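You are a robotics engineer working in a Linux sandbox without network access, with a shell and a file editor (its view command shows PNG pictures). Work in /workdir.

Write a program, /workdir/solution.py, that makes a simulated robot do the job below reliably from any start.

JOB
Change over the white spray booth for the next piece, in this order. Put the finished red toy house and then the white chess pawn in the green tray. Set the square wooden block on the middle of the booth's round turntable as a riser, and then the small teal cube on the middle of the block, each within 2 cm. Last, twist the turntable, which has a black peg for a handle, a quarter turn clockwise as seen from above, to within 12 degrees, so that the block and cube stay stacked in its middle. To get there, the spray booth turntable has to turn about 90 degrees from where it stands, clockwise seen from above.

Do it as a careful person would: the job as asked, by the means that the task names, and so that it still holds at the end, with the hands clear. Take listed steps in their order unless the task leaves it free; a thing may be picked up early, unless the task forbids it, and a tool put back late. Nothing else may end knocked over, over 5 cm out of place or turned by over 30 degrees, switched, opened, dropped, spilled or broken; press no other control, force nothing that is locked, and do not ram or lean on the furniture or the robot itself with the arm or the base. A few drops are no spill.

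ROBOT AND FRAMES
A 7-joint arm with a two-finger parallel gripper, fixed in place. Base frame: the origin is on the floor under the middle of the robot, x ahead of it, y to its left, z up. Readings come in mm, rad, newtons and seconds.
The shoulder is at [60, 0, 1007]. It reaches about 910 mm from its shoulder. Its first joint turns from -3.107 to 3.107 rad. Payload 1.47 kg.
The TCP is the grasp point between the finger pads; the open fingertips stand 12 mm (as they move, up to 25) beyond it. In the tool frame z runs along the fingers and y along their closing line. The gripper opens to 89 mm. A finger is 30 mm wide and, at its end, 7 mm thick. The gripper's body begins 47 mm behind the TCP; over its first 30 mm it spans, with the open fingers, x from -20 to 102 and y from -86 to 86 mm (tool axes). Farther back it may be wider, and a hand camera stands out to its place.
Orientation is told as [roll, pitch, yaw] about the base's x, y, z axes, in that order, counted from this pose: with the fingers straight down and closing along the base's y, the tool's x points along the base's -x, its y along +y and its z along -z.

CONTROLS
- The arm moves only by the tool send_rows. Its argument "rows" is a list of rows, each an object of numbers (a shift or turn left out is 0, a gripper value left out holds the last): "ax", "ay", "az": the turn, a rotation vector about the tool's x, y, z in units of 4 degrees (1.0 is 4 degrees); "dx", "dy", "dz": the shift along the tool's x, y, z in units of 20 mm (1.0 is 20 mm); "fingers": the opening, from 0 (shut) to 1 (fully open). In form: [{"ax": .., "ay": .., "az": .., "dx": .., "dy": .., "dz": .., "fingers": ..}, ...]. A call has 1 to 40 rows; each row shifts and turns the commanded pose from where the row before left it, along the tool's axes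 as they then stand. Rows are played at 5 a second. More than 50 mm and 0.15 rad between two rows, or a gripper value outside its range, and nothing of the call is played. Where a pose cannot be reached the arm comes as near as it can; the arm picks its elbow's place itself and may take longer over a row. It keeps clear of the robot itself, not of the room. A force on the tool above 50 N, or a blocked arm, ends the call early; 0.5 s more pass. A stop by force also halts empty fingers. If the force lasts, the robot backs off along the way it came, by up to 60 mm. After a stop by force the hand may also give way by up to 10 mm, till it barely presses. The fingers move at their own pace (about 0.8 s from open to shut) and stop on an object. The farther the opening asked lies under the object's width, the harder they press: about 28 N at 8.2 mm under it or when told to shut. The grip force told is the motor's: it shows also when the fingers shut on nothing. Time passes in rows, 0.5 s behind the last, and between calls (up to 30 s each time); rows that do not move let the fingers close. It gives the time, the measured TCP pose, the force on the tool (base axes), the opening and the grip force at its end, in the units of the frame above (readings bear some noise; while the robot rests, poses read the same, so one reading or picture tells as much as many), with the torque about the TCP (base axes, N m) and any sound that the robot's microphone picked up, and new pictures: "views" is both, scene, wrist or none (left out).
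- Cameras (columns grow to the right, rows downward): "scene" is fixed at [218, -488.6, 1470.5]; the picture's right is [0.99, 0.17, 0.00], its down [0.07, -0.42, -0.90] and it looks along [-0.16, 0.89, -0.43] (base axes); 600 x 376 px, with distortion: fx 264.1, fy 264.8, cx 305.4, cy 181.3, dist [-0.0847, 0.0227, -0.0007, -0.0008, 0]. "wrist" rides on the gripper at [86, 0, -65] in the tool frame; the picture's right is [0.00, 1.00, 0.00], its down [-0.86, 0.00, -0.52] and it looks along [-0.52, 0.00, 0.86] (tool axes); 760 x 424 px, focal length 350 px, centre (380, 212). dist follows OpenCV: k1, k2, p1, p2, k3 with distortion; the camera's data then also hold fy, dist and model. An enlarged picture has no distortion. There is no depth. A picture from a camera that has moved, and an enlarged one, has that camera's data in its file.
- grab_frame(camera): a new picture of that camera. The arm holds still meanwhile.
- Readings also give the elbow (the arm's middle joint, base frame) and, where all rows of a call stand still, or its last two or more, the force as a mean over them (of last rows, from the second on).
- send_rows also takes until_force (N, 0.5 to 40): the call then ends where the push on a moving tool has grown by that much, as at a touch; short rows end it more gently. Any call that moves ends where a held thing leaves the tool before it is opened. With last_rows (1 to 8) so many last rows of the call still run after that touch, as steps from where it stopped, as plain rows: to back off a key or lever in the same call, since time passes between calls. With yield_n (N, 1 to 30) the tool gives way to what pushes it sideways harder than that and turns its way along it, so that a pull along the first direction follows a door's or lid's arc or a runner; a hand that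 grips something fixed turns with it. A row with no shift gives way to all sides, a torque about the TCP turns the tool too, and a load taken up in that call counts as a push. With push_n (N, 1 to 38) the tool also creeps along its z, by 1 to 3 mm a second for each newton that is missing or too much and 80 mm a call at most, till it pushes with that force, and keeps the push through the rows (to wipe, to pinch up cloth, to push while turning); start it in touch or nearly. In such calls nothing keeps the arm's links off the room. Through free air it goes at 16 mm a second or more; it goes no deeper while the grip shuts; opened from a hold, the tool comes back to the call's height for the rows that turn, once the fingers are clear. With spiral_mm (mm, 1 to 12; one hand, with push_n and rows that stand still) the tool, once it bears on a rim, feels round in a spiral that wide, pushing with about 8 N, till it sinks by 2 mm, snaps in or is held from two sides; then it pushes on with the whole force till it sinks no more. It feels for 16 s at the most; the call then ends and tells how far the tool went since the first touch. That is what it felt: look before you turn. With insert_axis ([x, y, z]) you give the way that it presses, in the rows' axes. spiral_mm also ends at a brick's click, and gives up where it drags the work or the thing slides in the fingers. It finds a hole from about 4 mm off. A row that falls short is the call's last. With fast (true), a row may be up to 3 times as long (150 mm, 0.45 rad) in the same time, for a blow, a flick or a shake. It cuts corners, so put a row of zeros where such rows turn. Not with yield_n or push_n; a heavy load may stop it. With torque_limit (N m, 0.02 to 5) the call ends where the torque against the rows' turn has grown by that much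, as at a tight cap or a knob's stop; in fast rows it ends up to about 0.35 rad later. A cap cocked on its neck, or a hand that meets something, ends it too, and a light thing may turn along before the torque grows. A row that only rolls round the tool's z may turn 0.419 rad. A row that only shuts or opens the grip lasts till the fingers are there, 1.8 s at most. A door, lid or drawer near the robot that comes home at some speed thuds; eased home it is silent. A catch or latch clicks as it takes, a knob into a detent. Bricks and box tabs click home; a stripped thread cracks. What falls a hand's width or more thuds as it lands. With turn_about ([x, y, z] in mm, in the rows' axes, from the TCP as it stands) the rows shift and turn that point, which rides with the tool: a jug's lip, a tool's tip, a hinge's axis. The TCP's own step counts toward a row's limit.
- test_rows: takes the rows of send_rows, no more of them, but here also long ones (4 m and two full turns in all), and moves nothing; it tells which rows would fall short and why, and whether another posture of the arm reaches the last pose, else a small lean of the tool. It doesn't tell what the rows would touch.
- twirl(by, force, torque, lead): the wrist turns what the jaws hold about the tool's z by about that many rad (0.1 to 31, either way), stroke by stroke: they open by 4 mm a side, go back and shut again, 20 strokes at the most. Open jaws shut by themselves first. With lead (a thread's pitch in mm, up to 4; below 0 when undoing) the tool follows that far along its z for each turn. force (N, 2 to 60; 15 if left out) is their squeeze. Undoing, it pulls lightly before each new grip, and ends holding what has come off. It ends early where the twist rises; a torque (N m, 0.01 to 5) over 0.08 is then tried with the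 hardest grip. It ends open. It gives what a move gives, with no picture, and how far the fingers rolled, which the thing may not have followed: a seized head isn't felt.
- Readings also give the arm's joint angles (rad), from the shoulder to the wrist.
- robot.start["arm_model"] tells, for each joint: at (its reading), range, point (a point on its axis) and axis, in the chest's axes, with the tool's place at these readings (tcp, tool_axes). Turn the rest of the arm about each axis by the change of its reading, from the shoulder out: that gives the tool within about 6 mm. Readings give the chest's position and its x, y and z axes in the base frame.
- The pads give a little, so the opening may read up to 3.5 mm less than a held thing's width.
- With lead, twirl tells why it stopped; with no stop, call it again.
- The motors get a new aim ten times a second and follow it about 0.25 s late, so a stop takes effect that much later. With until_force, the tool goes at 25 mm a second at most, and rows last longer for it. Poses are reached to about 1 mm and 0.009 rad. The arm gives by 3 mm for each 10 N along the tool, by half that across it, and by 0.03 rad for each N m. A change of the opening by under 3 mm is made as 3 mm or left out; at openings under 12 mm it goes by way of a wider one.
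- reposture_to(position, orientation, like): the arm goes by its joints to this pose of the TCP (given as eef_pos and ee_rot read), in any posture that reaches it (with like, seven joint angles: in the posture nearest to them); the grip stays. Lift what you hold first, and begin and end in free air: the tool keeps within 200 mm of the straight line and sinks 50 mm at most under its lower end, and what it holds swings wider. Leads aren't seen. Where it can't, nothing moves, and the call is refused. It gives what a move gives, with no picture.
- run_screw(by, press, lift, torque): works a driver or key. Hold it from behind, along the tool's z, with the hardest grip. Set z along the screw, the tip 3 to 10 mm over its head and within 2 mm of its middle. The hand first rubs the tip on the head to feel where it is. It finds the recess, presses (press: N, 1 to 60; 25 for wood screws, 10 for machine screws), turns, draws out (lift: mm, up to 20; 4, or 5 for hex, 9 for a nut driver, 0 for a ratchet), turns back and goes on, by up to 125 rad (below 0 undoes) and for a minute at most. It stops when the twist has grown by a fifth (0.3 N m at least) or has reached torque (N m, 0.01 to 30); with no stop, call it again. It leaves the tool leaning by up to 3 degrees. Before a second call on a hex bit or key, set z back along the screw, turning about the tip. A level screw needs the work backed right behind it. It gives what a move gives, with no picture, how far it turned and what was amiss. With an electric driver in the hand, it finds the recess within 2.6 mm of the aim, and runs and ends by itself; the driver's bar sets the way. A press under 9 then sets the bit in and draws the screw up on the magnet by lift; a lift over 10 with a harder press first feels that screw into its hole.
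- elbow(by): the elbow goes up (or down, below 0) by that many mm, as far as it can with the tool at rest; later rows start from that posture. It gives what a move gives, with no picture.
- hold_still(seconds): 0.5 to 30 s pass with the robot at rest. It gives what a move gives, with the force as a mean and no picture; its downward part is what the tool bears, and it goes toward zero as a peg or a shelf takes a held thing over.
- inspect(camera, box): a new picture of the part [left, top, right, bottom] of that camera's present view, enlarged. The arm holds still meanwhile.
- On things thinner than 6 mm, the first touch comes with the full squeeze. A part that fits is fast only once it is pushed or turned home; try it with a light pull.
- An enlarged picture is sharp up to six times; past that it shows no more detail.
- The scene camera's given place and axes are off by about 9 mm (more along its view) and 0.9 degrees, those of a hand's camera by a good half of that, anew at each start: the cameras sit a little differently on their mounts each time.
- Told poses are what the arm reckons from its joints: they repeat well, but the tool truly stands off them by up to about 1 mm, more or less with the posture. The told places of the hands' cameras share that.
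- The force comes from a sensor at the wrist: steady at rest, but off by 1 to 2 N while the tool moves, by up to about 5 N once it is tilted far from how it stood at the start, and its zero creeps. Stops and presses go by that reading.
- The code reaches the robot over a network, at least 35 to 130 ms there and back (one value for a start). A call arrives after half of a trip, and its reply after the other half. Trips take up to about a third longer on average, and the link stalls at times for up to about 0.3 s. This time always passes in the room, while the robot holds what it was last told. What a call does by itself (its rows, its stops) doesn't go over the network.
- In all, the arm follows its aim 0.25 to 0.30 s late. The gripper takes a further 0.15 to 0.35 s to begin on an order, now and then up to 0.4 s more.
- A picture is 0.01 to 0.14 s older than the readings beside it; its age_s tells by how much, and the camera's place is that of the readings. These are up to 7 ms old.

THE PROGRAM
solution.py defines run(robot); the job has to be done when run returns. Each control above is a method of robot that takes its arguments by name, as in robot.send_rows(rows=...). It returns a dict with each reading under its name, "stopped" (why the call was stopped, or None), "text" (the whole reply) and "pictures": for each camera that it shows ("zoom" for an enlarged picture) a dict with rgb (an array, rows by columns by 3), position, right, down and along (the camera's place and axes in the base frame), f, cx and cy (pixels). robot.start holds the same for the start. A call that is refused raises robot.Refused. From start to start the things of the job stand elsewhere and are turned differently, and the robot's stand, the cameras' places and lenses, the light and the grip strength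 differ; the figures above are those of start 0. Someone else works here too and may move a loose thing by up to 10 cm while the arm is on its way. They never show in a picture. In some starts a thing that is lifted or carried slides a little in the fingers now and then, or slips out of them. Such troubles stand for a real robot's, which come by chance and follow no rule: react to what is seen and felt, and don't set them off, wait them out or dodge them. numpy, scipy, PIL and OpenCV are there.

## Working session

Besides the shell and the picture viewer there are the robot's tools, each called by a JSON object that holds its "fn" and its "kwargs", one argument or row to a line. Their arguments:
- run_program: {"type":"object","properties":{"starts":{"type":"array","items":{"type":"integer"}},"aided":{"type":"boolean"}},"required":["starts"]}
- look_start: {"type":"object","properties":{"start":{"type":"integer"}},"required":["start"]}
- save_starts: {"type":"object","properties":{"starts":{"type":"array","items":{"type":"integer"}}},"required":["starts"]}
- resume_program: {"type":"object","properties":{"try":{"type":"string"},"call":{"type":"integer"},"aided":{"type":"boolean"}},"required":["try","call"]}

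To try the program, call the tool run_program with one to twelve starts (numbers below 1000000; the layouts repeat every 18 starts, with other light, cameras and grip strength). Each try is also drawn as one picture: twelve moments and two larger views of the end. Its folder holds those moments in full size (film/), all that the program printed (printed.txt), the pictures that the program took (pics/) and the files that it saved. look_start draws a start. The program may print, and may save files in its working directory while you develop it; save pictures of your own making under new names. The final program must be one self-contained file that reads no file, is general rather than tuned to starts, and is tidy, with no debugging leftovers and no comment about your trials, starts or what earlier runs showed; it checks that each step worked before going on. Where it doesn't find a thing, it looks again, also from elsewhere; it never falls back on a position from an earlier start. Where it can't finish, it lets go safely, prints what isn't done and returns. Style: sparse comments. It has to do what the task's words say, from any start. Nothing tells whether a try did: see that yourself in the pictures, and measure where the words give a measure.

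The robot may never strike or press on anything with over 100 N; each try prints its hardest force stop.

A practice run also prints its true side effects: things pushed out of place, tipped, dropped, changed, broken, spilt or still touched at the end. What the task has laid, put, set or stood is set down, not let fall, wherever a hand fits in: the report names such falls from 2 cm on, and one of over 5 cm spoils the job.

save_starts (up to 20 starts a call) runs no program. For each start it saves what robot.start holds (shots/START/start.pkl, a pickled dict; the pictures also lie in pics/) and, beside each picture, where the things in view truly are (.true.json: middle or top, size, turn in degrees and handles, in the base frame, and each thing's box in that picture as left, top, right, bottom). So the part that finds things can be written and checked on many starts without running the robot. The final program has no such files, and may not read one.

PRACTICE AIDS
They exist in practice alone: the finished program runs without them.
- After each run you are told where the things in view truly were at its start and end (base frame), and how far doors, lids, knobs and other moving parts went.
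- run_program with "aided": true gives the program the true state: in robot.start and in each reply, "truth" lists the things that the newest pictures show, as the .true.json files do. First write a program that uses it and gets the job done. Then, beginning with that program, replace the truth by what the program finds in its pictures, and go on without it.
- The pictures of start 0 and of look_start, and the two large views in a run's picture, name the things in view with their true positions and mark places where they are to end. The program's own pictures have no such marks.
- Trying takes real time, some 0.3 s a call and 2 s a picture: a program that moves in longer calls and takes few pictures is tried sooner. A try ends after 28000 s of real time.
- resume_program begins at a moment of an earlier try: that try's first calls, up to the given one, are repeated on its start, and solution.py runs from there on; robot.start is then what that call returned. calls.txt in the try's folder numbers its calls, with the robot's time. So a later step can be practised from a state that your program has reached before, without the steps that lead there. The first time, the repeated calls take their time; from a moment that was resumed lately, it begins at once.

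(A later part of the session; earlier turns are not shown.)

{"fn": "run_program", "kwargs": {
  "starts": [14,17,19,21,24],
  "aided": true
}}

```text
start 14: the program ran to its end; ended at 232 s after 118 calls; force stops 0; side effects: none; picture: runs/028_start14/film.png
truly, at the start (base frame, mm): toy house middle [455.0, 452.0, 952.0], turned 3.0 degrees; green tray middle [101.0, 518.0, 917.0], turned 50.0 degrees; chess pawn middle [383.0, 237.0, 925.0], turned -128.0 degrees; wooden block middle [173.0, 411.0, 915.0], turned -128.0 degrees; spray booth turntable top top [502.0, 431.0, 930.0], turned -45.0 degrees; test cube middle [223.0, 358.0, 912.0], turned 17.0 degrees; spray booth turntable middle [503.0, 430.0, 923.0], turned to -0.0 degrees (shut 0.0, open 360.0); spray booth fan switch middle [533.0, 151.0, 1327.0], turned to -0.0 degrees (shut 0.0, open 50.0)
truly, at the end (base frame, mm): toy house middle [95.0, 499.0, 926.0], turned 39.0 degrees; green tray middle [101.0, 518.0, 917.0], turned 50.0 degrees; chess pawn middle [130.0, 545.0, 929.0], turned -101.0 degrees; wooden block middle [504.0, 430.0, 945.0], turned 74.0 degrees; spray booth turntable top top [502.0, 431.0, 930.0], turned -135.0 degrees; test cube middle [503.0, 430.0, 972.0], turned -106.0 degrees; spray booth turntable middle [501.0, 430.0, 923.0], turned to -90.1 degrees (shut 0.0, open 360.0); primed drawer middle [309.0, 450.0, 719.0], slid to 0.0 (shut 0.0, open 380.0)
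truly, parts that move: spray booth turntable turns from 0 (shut) to 360 (open) degrees: -0 at the start, -90.1 to 0.2 on the way, -90.1 at the end; spray booth fan switch turns from 0 (shut) to 50 (open) degrees: -0 at the start, -0 to -0 on the way, -0 at the end; primer sprayer trigger turns from 0 (shut) to 20 (open) degrees: -0 at the start, -0 to -0 on the way, -0 at the end; primed drawer slides from 0 (shut) to 380 (open) mm: 0 at the start, 0 to 0 on the way, 0 at the end; moulds drawer slides from 0 (shut) to 380 (open) mm: 0 at the start, 0 to 0 on the way, 0 at the end

calls 118 pics 19 cpu 31 mem 259

start 17: the program ran to its end; ended at 246 s after 127 calls; force stops 0; side effects: none; picture: runs/028_start17/film.png
truly, at the start (base frame, mm): toy house middle [460.0, 508.0, 952.0], turned -65.0 degrees; green tray middle [57.0, 662.0, 917.0], turned -119.0 degrees; chess pawn middle [268.0, 439.0, 925.0], turned 8.0 degrees; wooden block middle [140.0, 503.0, 915.0], turned -14.0 degrees; spray booth turntable top top [467.0, 537.0, 930.0], turned -45.0 degrees; test cube middle [202.0, 423.0, 912.0], turned 111.0 degrees; spray booth turntable middle [468.0, 536.0, 923.0], turned to 0.0 degrees (shut 0.0, open 360.0)
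truly, at the end (base frame, mm): toy house middle [76.0, 696.0, 926.0], turned -29.0 degrees; green tray middle [57.0, 662.0, 917.0], turned -119.0 degrees; chess pawn middle [40.0, 626.0, 929.0], turned 18.0 degrees; wooden block middle [467.0, 538.0, 945.0], turned -176.0 degrees; spray booth turntable top top [467.0, 537.0, 930.0], turned -135.0 degrees; test cube middle [467.0, 537.0, 972.0], turned -8.0 degrees; spray booth turntable middle [466.0, 536.0, 923.0], turned to -90.3 degrees (shut 0.0, open 360.0); primed drawer middle [274.0, 556.0, 719.0], slid to 0.0 (shut 0.0, open 380.0)
truly, parts that move: spray booth turntable turns from 0 (shut) to 360 (open) degrees: 0 at the start, -90.3 to 0.4 on the way, -90.3 at the end; primer sprayer trigger turns from 0 (shut) to 20 (open) degrees: -0 at the start, -0 to -0 on the way, -0 at the end; primed drawer slides from 0 (shut) to 380 (open) mm: 0 at the start, 0 to 0 on the way, 0 at the end

calls 127 pics 21 cpu 37 mem 256

start 19: the program ran to its end; ended at 239 s after 127 calls; force stops 0; side effects: none; picture: runs/028_start19/film.png
truly, at the start (base frame, mm): toy house middle [576.0, -391.0, 952.0], turned -43.0 degrees; green tray middle [805.0, -34.0, 917.0], turned -151.0 degrees; chess pawn middle [503.0, -252.0, 925.0], turned -13.0 degrees; wooden block middle [620.0, 19.0, 915.0], turned 51.0 degrees; spray booth turntable top top [608.0, -396.0, 930.0], turned -135.0 degrees; test cube middle [543.0, -89.0, 912.0], turned 31.0 degrees; spray booth turntable middle [607.0, -397.0, 923.0], turned to -0.0 degrees (shut 0.0, open 360.0); primer sprayer trigger middle [279.0, -499.0, 1066.0], turned to -0.0 degrees (shut 0.0, open 20.0); primer sprayer middle [258.0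, -520.0, 1006.0], turned -135.0 degrees
truly, at the end (base frame, mm): toy house middle [823.0, -28.0, 926.0], turned -49.0 degrees; green tray middle [805.0, -34.0, 917.0], turned -151.0 degrees; chess pawn middle [769.0, -52.0, 929.0], turned -2.0 degrees; spray booth turntable middle [607.0, -395.0, 923.0], turned to -89.7 degrees (shut 0.0, open 360.0); primed drawer middle [627.0, -203.0, 719.0], slid to 0.0 (shut 0.0, open 380.0); hand brush middle [1096.0, 177.0, 939.0], turned -40.0 degrees
truly, parts that move: spray booth turntable turns from 0 (shut) to 360 (open) degrees: -0 at the start, -89.7 to 0.4 on the way, -89.7 at the end; primer sprayer trigger turns from 0 (shut) to 20 (open) degrees: -0 at the start, -0 to -0 on the way, -0 at the end; primed drawer slides from 0 (shut) to 380 (open) mm: 0 at the start, 0 to 0 on the way, 0 at the end

calls 127 pics 20 cpu 32 mem 246

start 21: the program ran to its end; ended at 299 s after 148 calls; force stops 0; side effects: none; picture: runs/028_start21/film.png
truly, at the start (base frame, mm): toy house middle [396.0, 591.0, 952.0], turned -112.0 degrees; green tray middle [27.0, 775.0, 917.0], turned 23.0 degrees; chess pawn middle [304.0, 392.0, 925.0], turned 127.0 degrees; wooden block middle [155.0, 647.0, 915.0], turned -32.0 degrees; spray booth turntable top top [431.0, 643.0, 930.0], turned -45.0 degrees; test cube middle [67.0, 605.0, 912.0], turned 158.0 degrees; spray booth turntable middle [432.0, 642.0, 923.0], turned to -0.0 degrees (shut 0.0, open 360.0)
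truly, at the end (base frame, mm): toy house middle [7.0, 769.0, 926.0], turned -12.0 degrees; green tray middle [27.0, 775.0, 917.0], turned 23.0 degrees; chess pawn middle [82.0, 798.0, 929.0], turned 92.0 degrees; wooden block middle [431.0, 645.0, 945.0], turned -139.0 degrees; spray booth turntable top top [431.0, 643.0, 930.0], turned -135.0 degrees; test cube middle [432.0, 644.0, 972.0], turned -1.0 degrees; spray booth turntable middle [431.0, 642.0, 923.0], turned to -89.5 degrees (shut 0.0, open 360.0); primed drawer middle [239.0, 662.0, 719.0], slid to 0.0 (shut 0.0, open 380.0)
truly, parts that move: spray booth turntable turns from 0 (shut) to 360 (open) degrees: -0 at the start, -89.5 to 2.4 on the way, -89.5 at the end; primer sprayer trigger turns from 0 (shut) to 20 (open) degrees: -0 at the start, -0 to -0 on the way, -0 at the end; primed drawer slides from 0 (shut) to 380 (open) mm: 0 at the start, 0 to 0 on the way, 0 at the end; moulds drawer slides from 0 (shut) to 380 (open) mm: 0 at the start, 0 to 0 on the way, 0 at the end
 go the house slipped out
calls 148 pics 25 cpu 46 mem 283

start 24: the program ran to its end; ended at 238 s after 126 calls; force stops 0; side effects: none; picture: runs/028_start24/film.png
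truly, at the start (base frame, mm): toy house middle [604.0, 164.0, 952.0], turned -112.0 degrees; green tray middle [444.0, 489.0, 917.0], turned 58.0 degrees; chess pawn middle [402.0, -191.0, 925.0], turned -16.0 degrees; wooden block middle [393.0, 233.0, 915.0], turned -88.0 degrees; spray booth turntable top top [660.0, 100.0, 930.0], turned -90.0 degrees; test cube middle [403.0, 157.0, 912.0], turned 12.0 degrees; spray booth turntable middle [660.0, 99.0, 923.0], turned to -0.0 degrees (shut 0.0, open 360.0)
truly, at the end (base frame, mm): toy house middle [424.0, 455.0, 926.0], turned -101.0 degrees; green tray middle [444.0, 489.0, 917.0], turned 58.0 degrees; chess pawn middle [466.0, 524.0, 929.0], turned 63.0 degrees; wooden block middle [659.0, 99.0, 945.0], turned -141.0 degrees; spray booth turntable top top [660.0, 100.0, 930.0], turned 180.0 degrees; test cube middle [659.0, 98.0, 972.0], turned -141.0 degrees; spray booth turntable middle [659.0, 100.0, 923.0], turned to -90.1 degrees (shut 0.0, open 360.0); primed drawer middle [537.0, 249.0, 719.0], slid to 0.0 (shut 0.0, open 380.0)
truly, parts that move: spray booth turntable turns from 0 (shut) to 360 (open) degrees: -0 at the start, -90.1 to 0.4 on the way, -90.1 at the end; primer sprayer trigger turns from 0 (shut) to 20 (open) degrees: -0 at the start, -0 to -0 on the way, -0 at the end; primed drawer slides from 0 (shut) to 380 (open) mm: 0 at the start, 0 to 0 on the way, 0 at the end; moulds drawer slides from 0 (shut) to 380 (open) mm: 0 at the start, 0 to 0 on the way, 0 at the end

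calls 126 pics 21 cpu 32 mem 271
```

```bash
cd /workdir && ls && wc -l src/*.py solution.py && cat mk.sh && cat src/a_geom.py src/b_view.py
```

```text
__pycache__
a.png
b.png
dev.py
ed.py
ev.pkl
ev.py
ex1.py
ex2.py
f2.py
fake.py
jumps.py
kin.py
m_scene0.png
m_scene1.png
m_scene2.png
m_wrist0.png
m_wrist1.png
m_wrist2.png
mk.sh
pics
routes.pkl
runs
sh.py
shots
solution.py
src
src_v1
src_v2
start0
t1.py
t10.py
t11.py
t12.py
t13.py
t14.py
t15.py
t16.py
t2.py
t20.py
t21.py
t22.py
t23.py
t24.py
t3.py
t4.py
t5.py
t6.py
t7.py
t8.py
t9.py
tab.py
z_dev.py
    82 src/a_geom.py
   189 src/b_view.py
   215 src/c_match.py
   194 src/d_plan.py
   295 src/e_planner.py
   506 src/f_job.py
  1596 solution.py
  3077 total
#!/bin/bash
cd /workdir; cat src/[a-y]_*.py > solution.py
case "$1" in final) ;; cheat) sed 's/__CHEAT__/True/' z_dev.py >> solution.py;; *) sed 's/__CHEAT__/False/' z_dev.py >> solution.py;; esac
python3 -m py_compile solution.py
"""Spray booth changeover: clear the turntable, stack block and cube on it, turn it."""
import itertools
from contextlib import suppress
from dataclasses import dataclass

import cv2
import numpy as np
from scipy.spatial.transform import Rotation

UP = np.array([0.0, 0.0, 1.0])
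DEG = np.pi / 180
FINGERS_DOWN = np.diag([-1.0, 1.0, -1.0])
OPEN = 88.9

# Sizes of the furniture in mm. The booth frame has its origin under the turntable's
# middle, u into the booth and v to the left.
BENCH_Z, BOOTH_Z, TABLE_Z, TRAY_FLOOR = 900.0, 906.0, 930.0, 3.0
BENCH_U, BENCH_V = -315.0, 480.0
BOOTH_U, BOOTH_V, BACK_U, HEADER_Z = -150.0, 280.0, 180.0, 1290.0
TABLE_R, PEG_ORBIT = 110.0, 90.0


class Failed(Exception):
    pass


def wrap(angle, period=2 * np.pi):
    return (angle + period / 2) % period - period / 2


def unit(v):
    return v / np.maximum(np.linalg.norm(v, axis=-1, keepdims=True), 1e-9)


def spin(angle):
    c, s = np.cos(angle), np.sin(angle)
    return np.array([[c, -s, 0], [s, c, 0], [0, 0, 1]])


def bearing(v):
    return float(np.arctan2(v[1], v[0]))


def tool_axes(heading, tilt):
    """Fingers leaning by tilt toward heading, closing level, with the camera uppermost."""
    ch, sh, ct, st = np.cos(heading), np.sin(heading), np.cos(tilt), np.sin(tilt)
    return np.stack([np.stack([ct * ch, ct * sh, st], -1),
                     np.stack([sh, -ch, 0 * sh], -1),
                     np.stack([st * ch, st * sh, -ct], -1)], -1)


def fingertip(opening):
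    """How far the fingertips stand beyond the TCP: they swing on 55 mm links."""
    return np.sqrt(55.0 ** 2 - (np.asarray(opening) / 2 - 9) ** 2) - 30


def cuboid(xs, ys, zs):
    return np.array(list(itertools.product(xs, ys, zs)), float)


def lathe(*rings, sides=16):
    a = np.arange(sides) * 2 * np.pi / sides
    return np.vstack([np.c_[r * np.cos(a), r * np.sin(a), np.full(sides, z)] for r, z in rings])


def rounded_rectangle(length, width, radius, z):
    a = np.linspace(0, np.pi / 2, 4)
    corner = np.c_[length / 2 - radius * (1 - np.cos(a)), width / 2 - radius * (1 - np.sin(a))]
    return np.vstack([cuboid((-x, x), (-y, y), [z]) for x, y in corner])


@dataclass(frozen=True)
class Booth:
    x: float
    y: float
    angle: float

    def base(self, u, v, z):
        return np.stack(np.broadcast_arrays(u, v, z), -1) @ spin(self.angle).T + [self.x, self.y, 0]

    def local(self, p):
        return (np.asarray(p) - [self.x, self.y, 0]) @ spin(self.angle)


# ---------------------------------------------------------------- seeing

VIVID = ("red", "teal", "green")


def finger_parts(opening):
    tip, parts = fingertip(opening), []
    for side in (-1, 1):
        for width, inner, outer, end in ((14, 0, 2, 1), (15, 1.6, 7, 0), (15, 1.6, 8.3, 14)):
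            ys = side * (opening / 2 + np.array([inner, outer]))
            parts.append(cuboid((-width, width), ys, (tip - 45, tip - end)))
    return parts


def knuckle_parts(opening):
    tip, half = fingertip(opening), opening / 2
    return [np.vstack([cuboid((-16, 16), (side * half, side * (half + 20)), [tip - 32]),
                       cuboid((-16, 16), (0, side * (half + 50)), [tip - 68])]) for side in (-1, 1)]


def ramp(x, low, high):
    return np.clip((x - low) / (high - low), 0, 1)


def lookup(image, px):
    """Bilinear samples of an image at pixel positions of any shape."""
    flat = px.reshape(-1, 2).astype(np.float32)
    count = len(flat)
    flat = np.vstack([flat, np.zeros((-count % 512, 2), np.float32)]).reshape(-1, 512, 2)
    out = cv2.remap(image, flat, None, cv2.INTER_LINEAR)
    return out.reshape(-1, *image.shape[2:])[:count].reshape(px.shape[:-1] + image.shape[2:])


class View:
    """A picture with its camera, and the colour and edge maps made from it."""

    def __init__(self, picture, shift=0.0, white=(0.0, -0.04)):
        rgb = np.ascontiguousarray(picture["rgb"])
        self.f, self.centre = picture["f"], np.array([picture["cx"], picture["cy"]]) - 0.5
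        if picture.get("dist") is not None:
            k = np.array([[self.f, 0, self.centre[0]], [0, self.f, self.centre[1]], [0, 0, 1]])
            given = k.copy()
            given[1, 1] = picture.get("fy", self.f)
            rgb = cv2.undistort(rgb, given, np.array(picture["dist"], float), None, k)
        self.axes = np.array([picture["right"], picture["down"], picture["along"]], float)
        self.position = np.array(picture["position"], float) + shift
        self.rgb = cv2.GaussianBlur(rgb.astype(np.float32), (0, 0), 0.8)
        self.log = np.log(self.rgb + 6)
        self.light = self.rgb.mean(2)
        self.red = self.log[..., 0] - self.log[..., 1] - np.float32(white[0])
        self.blue = self.log[..., 2] - self.log[..., 1] - np.float32(white[1])
        self.clear = np.zeros(rgb.shape[:2], np.float32)
        self.clear[4:-4, 4:-4] = 1
        self.cache = {}

    def project(self, points):
        q = (points - self.position) @ self.axes.T
        return self.centre + self.f * q[..., :2] / np.maximum(q[..., 2:], 1.0)

    def on_plane(self, px, z):
        ray = (np.asarray(px) - self.centre) / self.f @ self.axes[:2] + self.axes[2]
        return self.position + ray * (z - self.position[2]) / np.minimum(ray[..., 2:], -0.05)

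    def scale(self, point):
        return self.f / max((point - self.position) @ self.axes[2], 1.0)

    def sees(self, points):
        return lookup(self.clear, self.project(points)) > 0.99

    def hide(self, parts, border):
        for part in parts:
            hull = cv2.convexHull(self.project(part).round().astype(np.int32))
            cv2.fillConvexPoly(self.clear, hull, 0)
            cv2.polylines(self.clear, [hull], True, 0, 2 * border + 1)

    def colour(self, name):
        """How well each pixel agrees with a named colour, from 0 to 1."""
        if name not in self.cache:
            red, blue, light = self.red, self.blue, self.light
            if name == "red":
                m = ramp(red, 0.4, 0.7) * ramp(blue, -0.55, -0.4)
            elif name == "teal":
                m = ramp(-red, 0.15, 0.45) * ramp(blue, -0.2, -0.08) * ramp(-blue, -0.33, -0.23)
            elif name == "green":
                m = ramp(-red, 0.08, 0.25) * ramp(-blue, 0.06, 0.18)
            elif name == "wood":
                m = ramp(red - blue, 0.08, 0.2) * ramp(red, -0.1, -0.02) * ramp(-red, -0.6, -0.45)
                m = np.maximum(m, self.colour("teal"))  # the cube may stand on the block
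            elif name == "white":
                m = (ramp(blue - red, -0.32, -0.18) * ramp(-np.abs(red), -0.3, -0.15)
                     * ramp(light, 25, 55))
            elif name == "black":
                around = cv2.dilate(cv2.GaussianBlur(light, (0, 0), 3), np.ones((45, 45)))
                m = ramp((around + 6) / (light + 6), 1.3, 1.8) * ramp(-light, -130, -90)
                m = m * ramp(-red, -0.7, -0.4)
            else:
                m = np.ones_like(light)
            self.cache[name] = m.astype(np.float32)
        return self.cache[name]

    def gradient(self, name):
        """Image gradient (d/dx and d/dy of three channels) that outlines a named colour."""
        key = "gradient", name in VIVID and name
        if key not in self.cache:
            r, g, b = np.moveaxis(self.rgb, 2, 0)
            if name in VIVID:
                lead = {"red": r - g, "teal": b - r, "green": g - (r + b) / 2}[name]
                lead = np.maximum(lead, 0)
                image = 0.5 * lead / (cv2.dilate(lead, np.ones((7, 7))) + 12)
                image = np.dstack([image, 0.6 * np.log(self.light + 15), 0 * image])
            else:
                image = np.dstack([np.log(self.light + 15), self.red * 0.7, self.blue * 0.7])
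            image = image.astype(np.float32)
            self.cache[key] = [cv2.Sobel(image, -1, *d, scale=1 / 8) for d in ((1, 0), (0, 1))]
        return self.cache[key]

    def edge(self, name, px, normals):
        """Strength of edges across the normals, less that of edges along them."""
        gx, gy = (lookup(g, px) for g in self.gradient(name))
        nx, ny = normals[..., :1], normals[..., 1:]
        across = np.linalg.norm(gx * nx + gy * ny, axis=-1)
        along = np.linalg.norm(gx * ny - gy * nx, axis=-1)
        return np.maximum(across - 0.7 * along, 0)

    def edge_maps(self, name):
        """For eight directions, whether there is an edge near each pixel, from 0 to 1."""
        key = "edges", name in VIVID and name
        if key not in self.cache:
            grid = np.mgrid[:self.clear.shape[0], :self.clear.shape[1]][::-1].transpose(1, 2, 0)
            maps = [ramp(self.edge(name, grid, np.float32(spin(angle)[:2, 0])), 0.008, 0.035)
                    for angle in np.arange(8) * np.pi / 8]
            maps = np.stack([cv2.dilate(m, np.ones((4, 4))) for m in maps])
            self.cache[key] = np.where(self.clear > 0, maps, 0.35)
        return self.cache[key]


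def bench_map(views, cell, half):
    """Plan of the bench: wood, white or other in three channels, zero where unseen."""
    grid = (np.mgrid[-half:half + 1, -half:half + 1][::-1] * cell).transpose(1, 2, 0)
    points = np.dstack([grid, np.full(grid.shape[:2], (BENCH_Z + BOOTH_Z) / 2)])
    labels = np.zeros(grid.shape[:2] + (3,), np.float32)
    for view in views:
        warm = (view.red - view.blue > 0.2) & (view.red < 0.4) & (view.red > -0.05)
        if not (warm & (view.clear > 0)).any():
            continue
        level = np.percentile(view.light[warm & (view.clear > 0)], 80)
        wood = warm & (view.light > 0.5 * level)
        white = (np.abs(view.red - view.blue) < 0.2) & (view.light > 0.75 * level)
        image = np.dstack([wood, white, ~wood & ~white]) * view.clear[..., None]
        labels += lookup(image.astype(np.float32), view.project(points))
    return labels / np.maximum(labels.sum(2, keepdims=True), 1)


def find_booth(views):
    """The booth's pose, from the straight edge where its white floor meets the wooden bench."""
    cell, half = 3.0, 380
    labels = bench_map(views, cell, half)
    wood, white = (cv2.dilate((labels[..., k] > 0.5).astype(np.uint8), np.ones((5, 5)))
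                   for k in (0, 1))
    lines = cv2.HoughLines(wood & white, 2, DEG, 70)
    if lines is None:
        return None
    points = (np.argwhere(wood & white)[:, ::-1] - half) * cell
    u, v = np.mgrid[-435:-80:10, -800:801:10]
    model = np.zeros(u.shape + (3,))
    model[u < BENCH_U - 25] = -0.5, -0.5, 0
    model[(u > BENCH_U) & (u < BOOTH_U)] = 0.5, -1, -0.5
    best = (0.0, None)
    for rho, theta in lines[:40, 0]:
        normal = np.array([np.cos(theta), np.sin(theta)])
        offset = (rho - half * normal.sum()) * cell
        for tolerance in (10, 8, 7):
            near = points[np.abs(points @ normal - offset) < tolerance]
            normal = np.linalg.eigh(np.cov(near.T))[1][:, 0]
            normal *= np.sign(normal @ near.mean(0))
            offset = normal @ near.mean(0)
        side = np.array([-normal[1], normal[0]])
        guess = Booth(*((offset - BOOTH_U) * normal + np.median(near @ side) * side), bearing(normal))
        seen = lookup(labels, guess.base(u, v, 0)[..., :2] / cell + half)
        before, behind = (seen[np.abs(u[:, 0] - BOOTH_U - d) < 6].mean(0) for d in (-15, 12))
        evidence = before[:, 0] * behind[:, 1] - behind[:, 0]
        windows = np.convolve(evidence, np.ones(int(BOOTH_V / 5) + 1), "same")
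        score = windows.max() * np.sum(model * seen) if windows.max() > 12 else 0
        if score > best[0]:
            middle = v[0, windows > windows.max() - 1].mean()
            best = score, Booth(*guess.base(0, middle, 0)[:2], guess.angle)
    return best[1]
```

```bash
cd /workdir && cat src/c_match.py
```

```text
class Rest:
    """A kind of thing in one of the attitudes in which it can lie on a level top."""

    def __init__(self, parts, period, grips=(), roll=0.0, pitch=0.0):
        turn = Rotation.from_euler("xy", [roll, pitch], degrees=True).as_matrix()
        points = np.vstack(parts) @ turn.T
        low, high = points.min(0), points.max(0)
        origin = np.r_[(low + high)[:2] / 2, low[2]]
        self.parts = [part @ turn.T - origin for part in parts]
        self.size, self.period = high - low, period * DEG
        self.grips = [(bearing(turn @ axis), width, turn @ point - origin, cost)
                      for axis, width, point, cost in grips if abs((turn @ axis)[2]) < 0.2]


@dataclass(frozen=True)
class Kind:
    name: str
    colour: str
    rests: tuple
    flat_top: bool = False


def make_kinds():
    """Shapes are lists of convex parts; a grip is (closing axis, width, point, cost)."""
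    x, y, z = np.eye(3)
    gable = [(-20, 0), (20, 0), (20, 26), (0, 44), (-20, 26)]
    house = [np.array([[a, b, c] for a, c in gable for b in (-16, 16)], float),
             cuboid((6.5, 13.5), (-3.5, 3.5), (30, 44))]
    walls = [(y, 32, 18 * z, 0), (x, 40, 15 * z, 0), (z, 44, 22 * z, 1.5)]
    pawn = [lathe((15, 0), (15, 5), (9, 10)), lathe((9, 10), (5.5, 30)),
            lathe((5.5, 30), (10, 33), (5, 35)), lathe((5, 35), (8, 41), (8, 46), (1, 51))]
    block = [cuboid((-30, 30), (-30, 30), (-15, 15))]
    sides = [(x, 60, 0 * z, 0), (y, 60, 0 * z, 0)]
    cube = [cuboid((-12.5, 12.5), (-12.5, 12.5), (-12.5, 12.5))]
    tray = np.vstack([rounded_rectangle(187, 118, 18, 0), rounded_rectangle(199, 130, 18, 34)])
    table = lathe((TABLE_R, 0), (TABLE_R, 10), sides=48)
    return (
        Kind("house", "red", (Rest(house, 360, walls), Rest(house, 360, walls, pitch=90),
                              Rest(house, 360, walls, pitch=-90), Rest(house, 360, walls, roll=90),
                              Rest(house, 360, walls, pitch=-138))),
        Kind("pawn", "white", (
            Rest(pawn, 0, [(y, 20, 34 * z, 0)]),
            Rest(pawn, 360, [(y, 30, 4 * z, 0), (y, 20, 32 * z, 0.3)], pitch=99))),
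        Kind("block", "wood", (Rest(block, 90, sides), Rest(block, 180, sides, pitch=90)), True),
        Kind("cube", "teal", (Rest(cube, 90, [(x, 25, 0 * z, 0), (y, 25, 0 * z, 0)]),)),
        Kind("tray", "green", (Rest([tray], 180),)),
        Kind("peg", "black", (Rest([lathe((8, 0), (8, 30))], 0, [(y, 17, 23 * z, 0)]),), True),
        Kind("turntable", "any", (Rest([table], 0),), True))


HOUSE, PAWN, BLOCK, CUBE, TRAY, PEG, TABLE = make_kinds()


@dataclass
class Thing:
    kind: Kind
    rest: Rest
    position: np.ndarray
    yaw: float = 0.0
    score: float = 0.0
    share: float = 1.0

    def merit(self):
        return self.score * min(1, self.share + 0.25) + 0.08 * (self.rest is self.kind.rests[0])

    def parts(self):
        return [part @ spin(self.yaw).T + self.position for part in self.rest.parts]

    def middle(self):
        return self.position + UP * self.rest.size[2] / 2

    def top(self):
        return self.position[2] + self.rest.size[2]

    def local(self, points):
        return (points - self.position) @ spin(self.yaw)

    def covers(self, points, inset=0.0):
        return np.all(np.abs(self.local(points)[..., :2]) < self.rest.size[:2] / 2 - inset, -1)


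def outline(view, parts, count, flat_top=False):
    """Points on the outline of convex parts, their normals in the picture, and inner points."""
    if flat_top:
        parts = [parts[0], parts[0][parts[0][:, 2] > parts[0][:, 2].max() - 0.1]]
    hulls = []
    for part in parts:
        px = view.project(part)
        order = cv2.convexHull(px.astype(np.float32), returnPoints=False)[:, 0]
        step = np.roll(px[order], -1, 0) - px[order]
        hulls.append((part[order], px[order], unit(step[:, ::-1] * [1, -1]), np.hypot(*step.T)))
    spacing = sum(hull[3].sum() for hull in hulls) / (count * len(hulls) ** 0.5)
    points, normals, inner = [], [], []
    for k, (corners, _, normal, length) in enumerate(hulls):
        ends = np.cumsum(length)
        at = np.arange(min(spacing, ends[-1]) / 2, ends[-1], spacing)
        side = np.searchsorted(ends, at)
        share = ((ends[side] - at) / length[side])[:, None]
        p = share * corners[side] + (1 - share) * corners[(side + 1) % len(corners)]
        keep = np.ones(len(p), bool)
        for j, (_, px, other, _) in enumerate(hulls):
            if j != k and not (flat_top and k == 0):
                depth = np.max(np.sum((view.project(p)[:, None] - px) * other, 2), 1)
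                keep &= depth < -0.5 if flat_top else depth > 0.2 * np.sign(k - j)
        points.append(p[keep])
        normals.append(normal[side[keep]])
        middle = corners.mean(0)
        inner += [middle + 0.78 * (p[::2] - middle), middle + 0.4 * (p[1::4] - middle)]
    return np.vstack(points), np.vstack(normals), np.vstack(inner)


def edge_step(view, colour, points, normals, motions, reach):
    """The amounts of the given motions that bring outline points onto the nearest edges."""
    px = view.project(points)
    offsets = np.linspace(-reach, reach, 4 * reach + 1)
    probes = px[:, None] + offsets[:, None] * normals[:, None]
    strength = view.edge(colour, probes, normals[:, None]) * (lookup(view.clear, probes) > 0.99)
    peak = np.argmax(strength * np.exp(-0.7 * (offsets / reach) ** 2), 1)
    near = (np.abs(offsets - offsets[peak, None]) < 1.6) * strength ** 3 + 1e-15
    miss = near @ offsets / near.sum(1)
    weight = ramp(strength[np.arange(len(px)), peak], 0.006, 0.04) * view.sees(points)
    slopes = np.stack([np.sum((view.project(points + m) - px) * normals, 1) for m in motions], 1)
    step = np.zeros(len(motions))
    for tolerance in (reach, reach / 2, 1.0):
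        w = weight / (1 + ((miss - slopes @ step) / tolerance) ** 2)
        step = np.linalg.solve(slopes.T * w @ slopes + 0.3 * np.eye(len(step)), slopes.T * w @ miss)
    return step


def match_score(view, kind, parts):
    """From 0 to 1: sharp edges with the right colour within; and the outline's share in view."""
    points, normals, inner = outline(view, parts, 120, kind.flat_top)
    seen, filled = view.sees(points), view.sees(inner)
    if seen.mean() < 0.45 or not filled.any():
        return 0.0, 0.0
    probes = view.project(points)[:, None] + np.array([-1, 0, 1, -4, 4])[:, None] * normals[:, None]
    strength = view.edge(kind.colour, probes, normals[:, None])
    sharp = ramp(strength[:, :3].max(1) - strength[:, 3:].mean(1), 0.004, 0.025)
    fill = lookup(view.colour(kind.colour), view.project(inner[filled])).mean()
    return float(sharp[seen].mean() * ramp(fill, 0.2, 0.85)), float(seen.mean())


def refine(view, thing, reaches=(6, 4, 2, 2)):
    kind, thing = thing.kind, Thing(thing.kind, thing.rest, thing.position.copy(), thing.yaw)
    radius = np.linalg.norm(thing.rest.size[:2]) / 2
    for reach in reaches:
        points, normals, _ = outline(view, thing.parts(), 120, kind.flat_top)
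        turning = np.cross(UP, points - thing.position) / radius * (thing.rest.period > 0)
        step = edge_step(view, kind.colour, points, normals, [*np.eye(3)[:2], turning], reach)
        thing.position[:2] += step[:2]
        thing.yaw += step[2] / radius
    thing.score, thing.share = match_score(view, kind, thing.parts())
    return thing


def search(view, kind, rests, support, spots):
    """The best matches of a kind among candidate places, whose heights come from support."""
    edges = view.edge_maps(kind.colour)
    colour = np.where(view.clear > 0, view.colour(kind.colour), 0.55)
    limit = np.array(view.clear.shape[::-1]) - 1

    def pixels(points, places):
        return np.clip(view.project(places[:, None] + points).round(), 0, limit).astype(int).T

    spots = np.c_[spots[:, :2], support(kind, spots)]
    spots = spots[np.isfinite(spots[:, 2])]
    found = []
    for rest in rests:
        height = np.vstack(rest.parts)[:, 2].mean()
        core = lathe((0.2 * rest.size.min(), height), sides=5)
        places = spots[view.sees(spots + UP * height)]
        if not len(places):
            continue
        x, y = pixels(core, places)
        places = places[colour[y, x].mean(0) > 0.45]
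        cells = np.unique(np.floor(places / [60, 60, 15]), axis=0, return_inverse=True)[1].ravel()
        turn = 6.0 / np.linalg.norm(rest.size[:2])
        for cell in np.unique(cells):
            group, best = places[cells == cell], Thing(kind, rest, None, score=-1)
            middle = group.mean(0)
            for yaw in np.arange(0, max(rest.period, turn), turn):
                parts = Thing(kind, rest, middle, yaw).parts()
                points, normals, inner = outline(view, parts, 40, kind.flat_top)
                bins = np.round(np.arctan2(*normals.T[::-1]) * 8 / np.pi).astype(int) % 8
                x, y = pixels(points - middle, group)
                score = edges[bins[:, None], y, x].mean(0)
                x, y = pixels(inner[::2] - middle, group)
                score *= ramp(colour[y, x].mean(0), 0.2, 0.85)
                if score.max() > best.score:
                    best = Thing(kind, rest, group[score.argmax()], yaw, score.max())
            found.append(best)
    found.sort(key=lambda thing: -thing.score)
    return sorted((refine(view, thing) for thing in found[:8]), key=Thing.merit, reverse=True)


def camera_shift(view, position, axes, opening):
    """How far the hand's camera sits from its told place, judged by the fingertips it sees."""
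    def tips(offset):
        parts = [(part - offset) @ axes.T + position for part in finger_parts(opening)]
        points, normals, _ = outline(view, parts, 500)
        keep = ((points - position) @ axes + offset)[:, 2] > fingertip(opening) - 24
        return points[keep], normals[keep]

    def contrast(points, normals, gap):
        px, level = view.project(points), view.log[..., 1].copy()
        return ramp(lookup(level, px + gap * normals) - lookup(level, px - gap * normals), 0, 0.5)

    points, normals = tips(0)
    offsets = cuboid(*[np.arange(-14, 14.1, 2)] * 3)
    offset = offsets[contrast(points - (offsets @ axes.T)[:, None], normals, 5).mean(1).argmax()]
    for reach in (8, 5, 3, 2):
        offset = offset - edge_step(view, "any", *tips(offset), axes.T, reach)
    return offset, float(contrast(*tips(offset), 2).mean())
```

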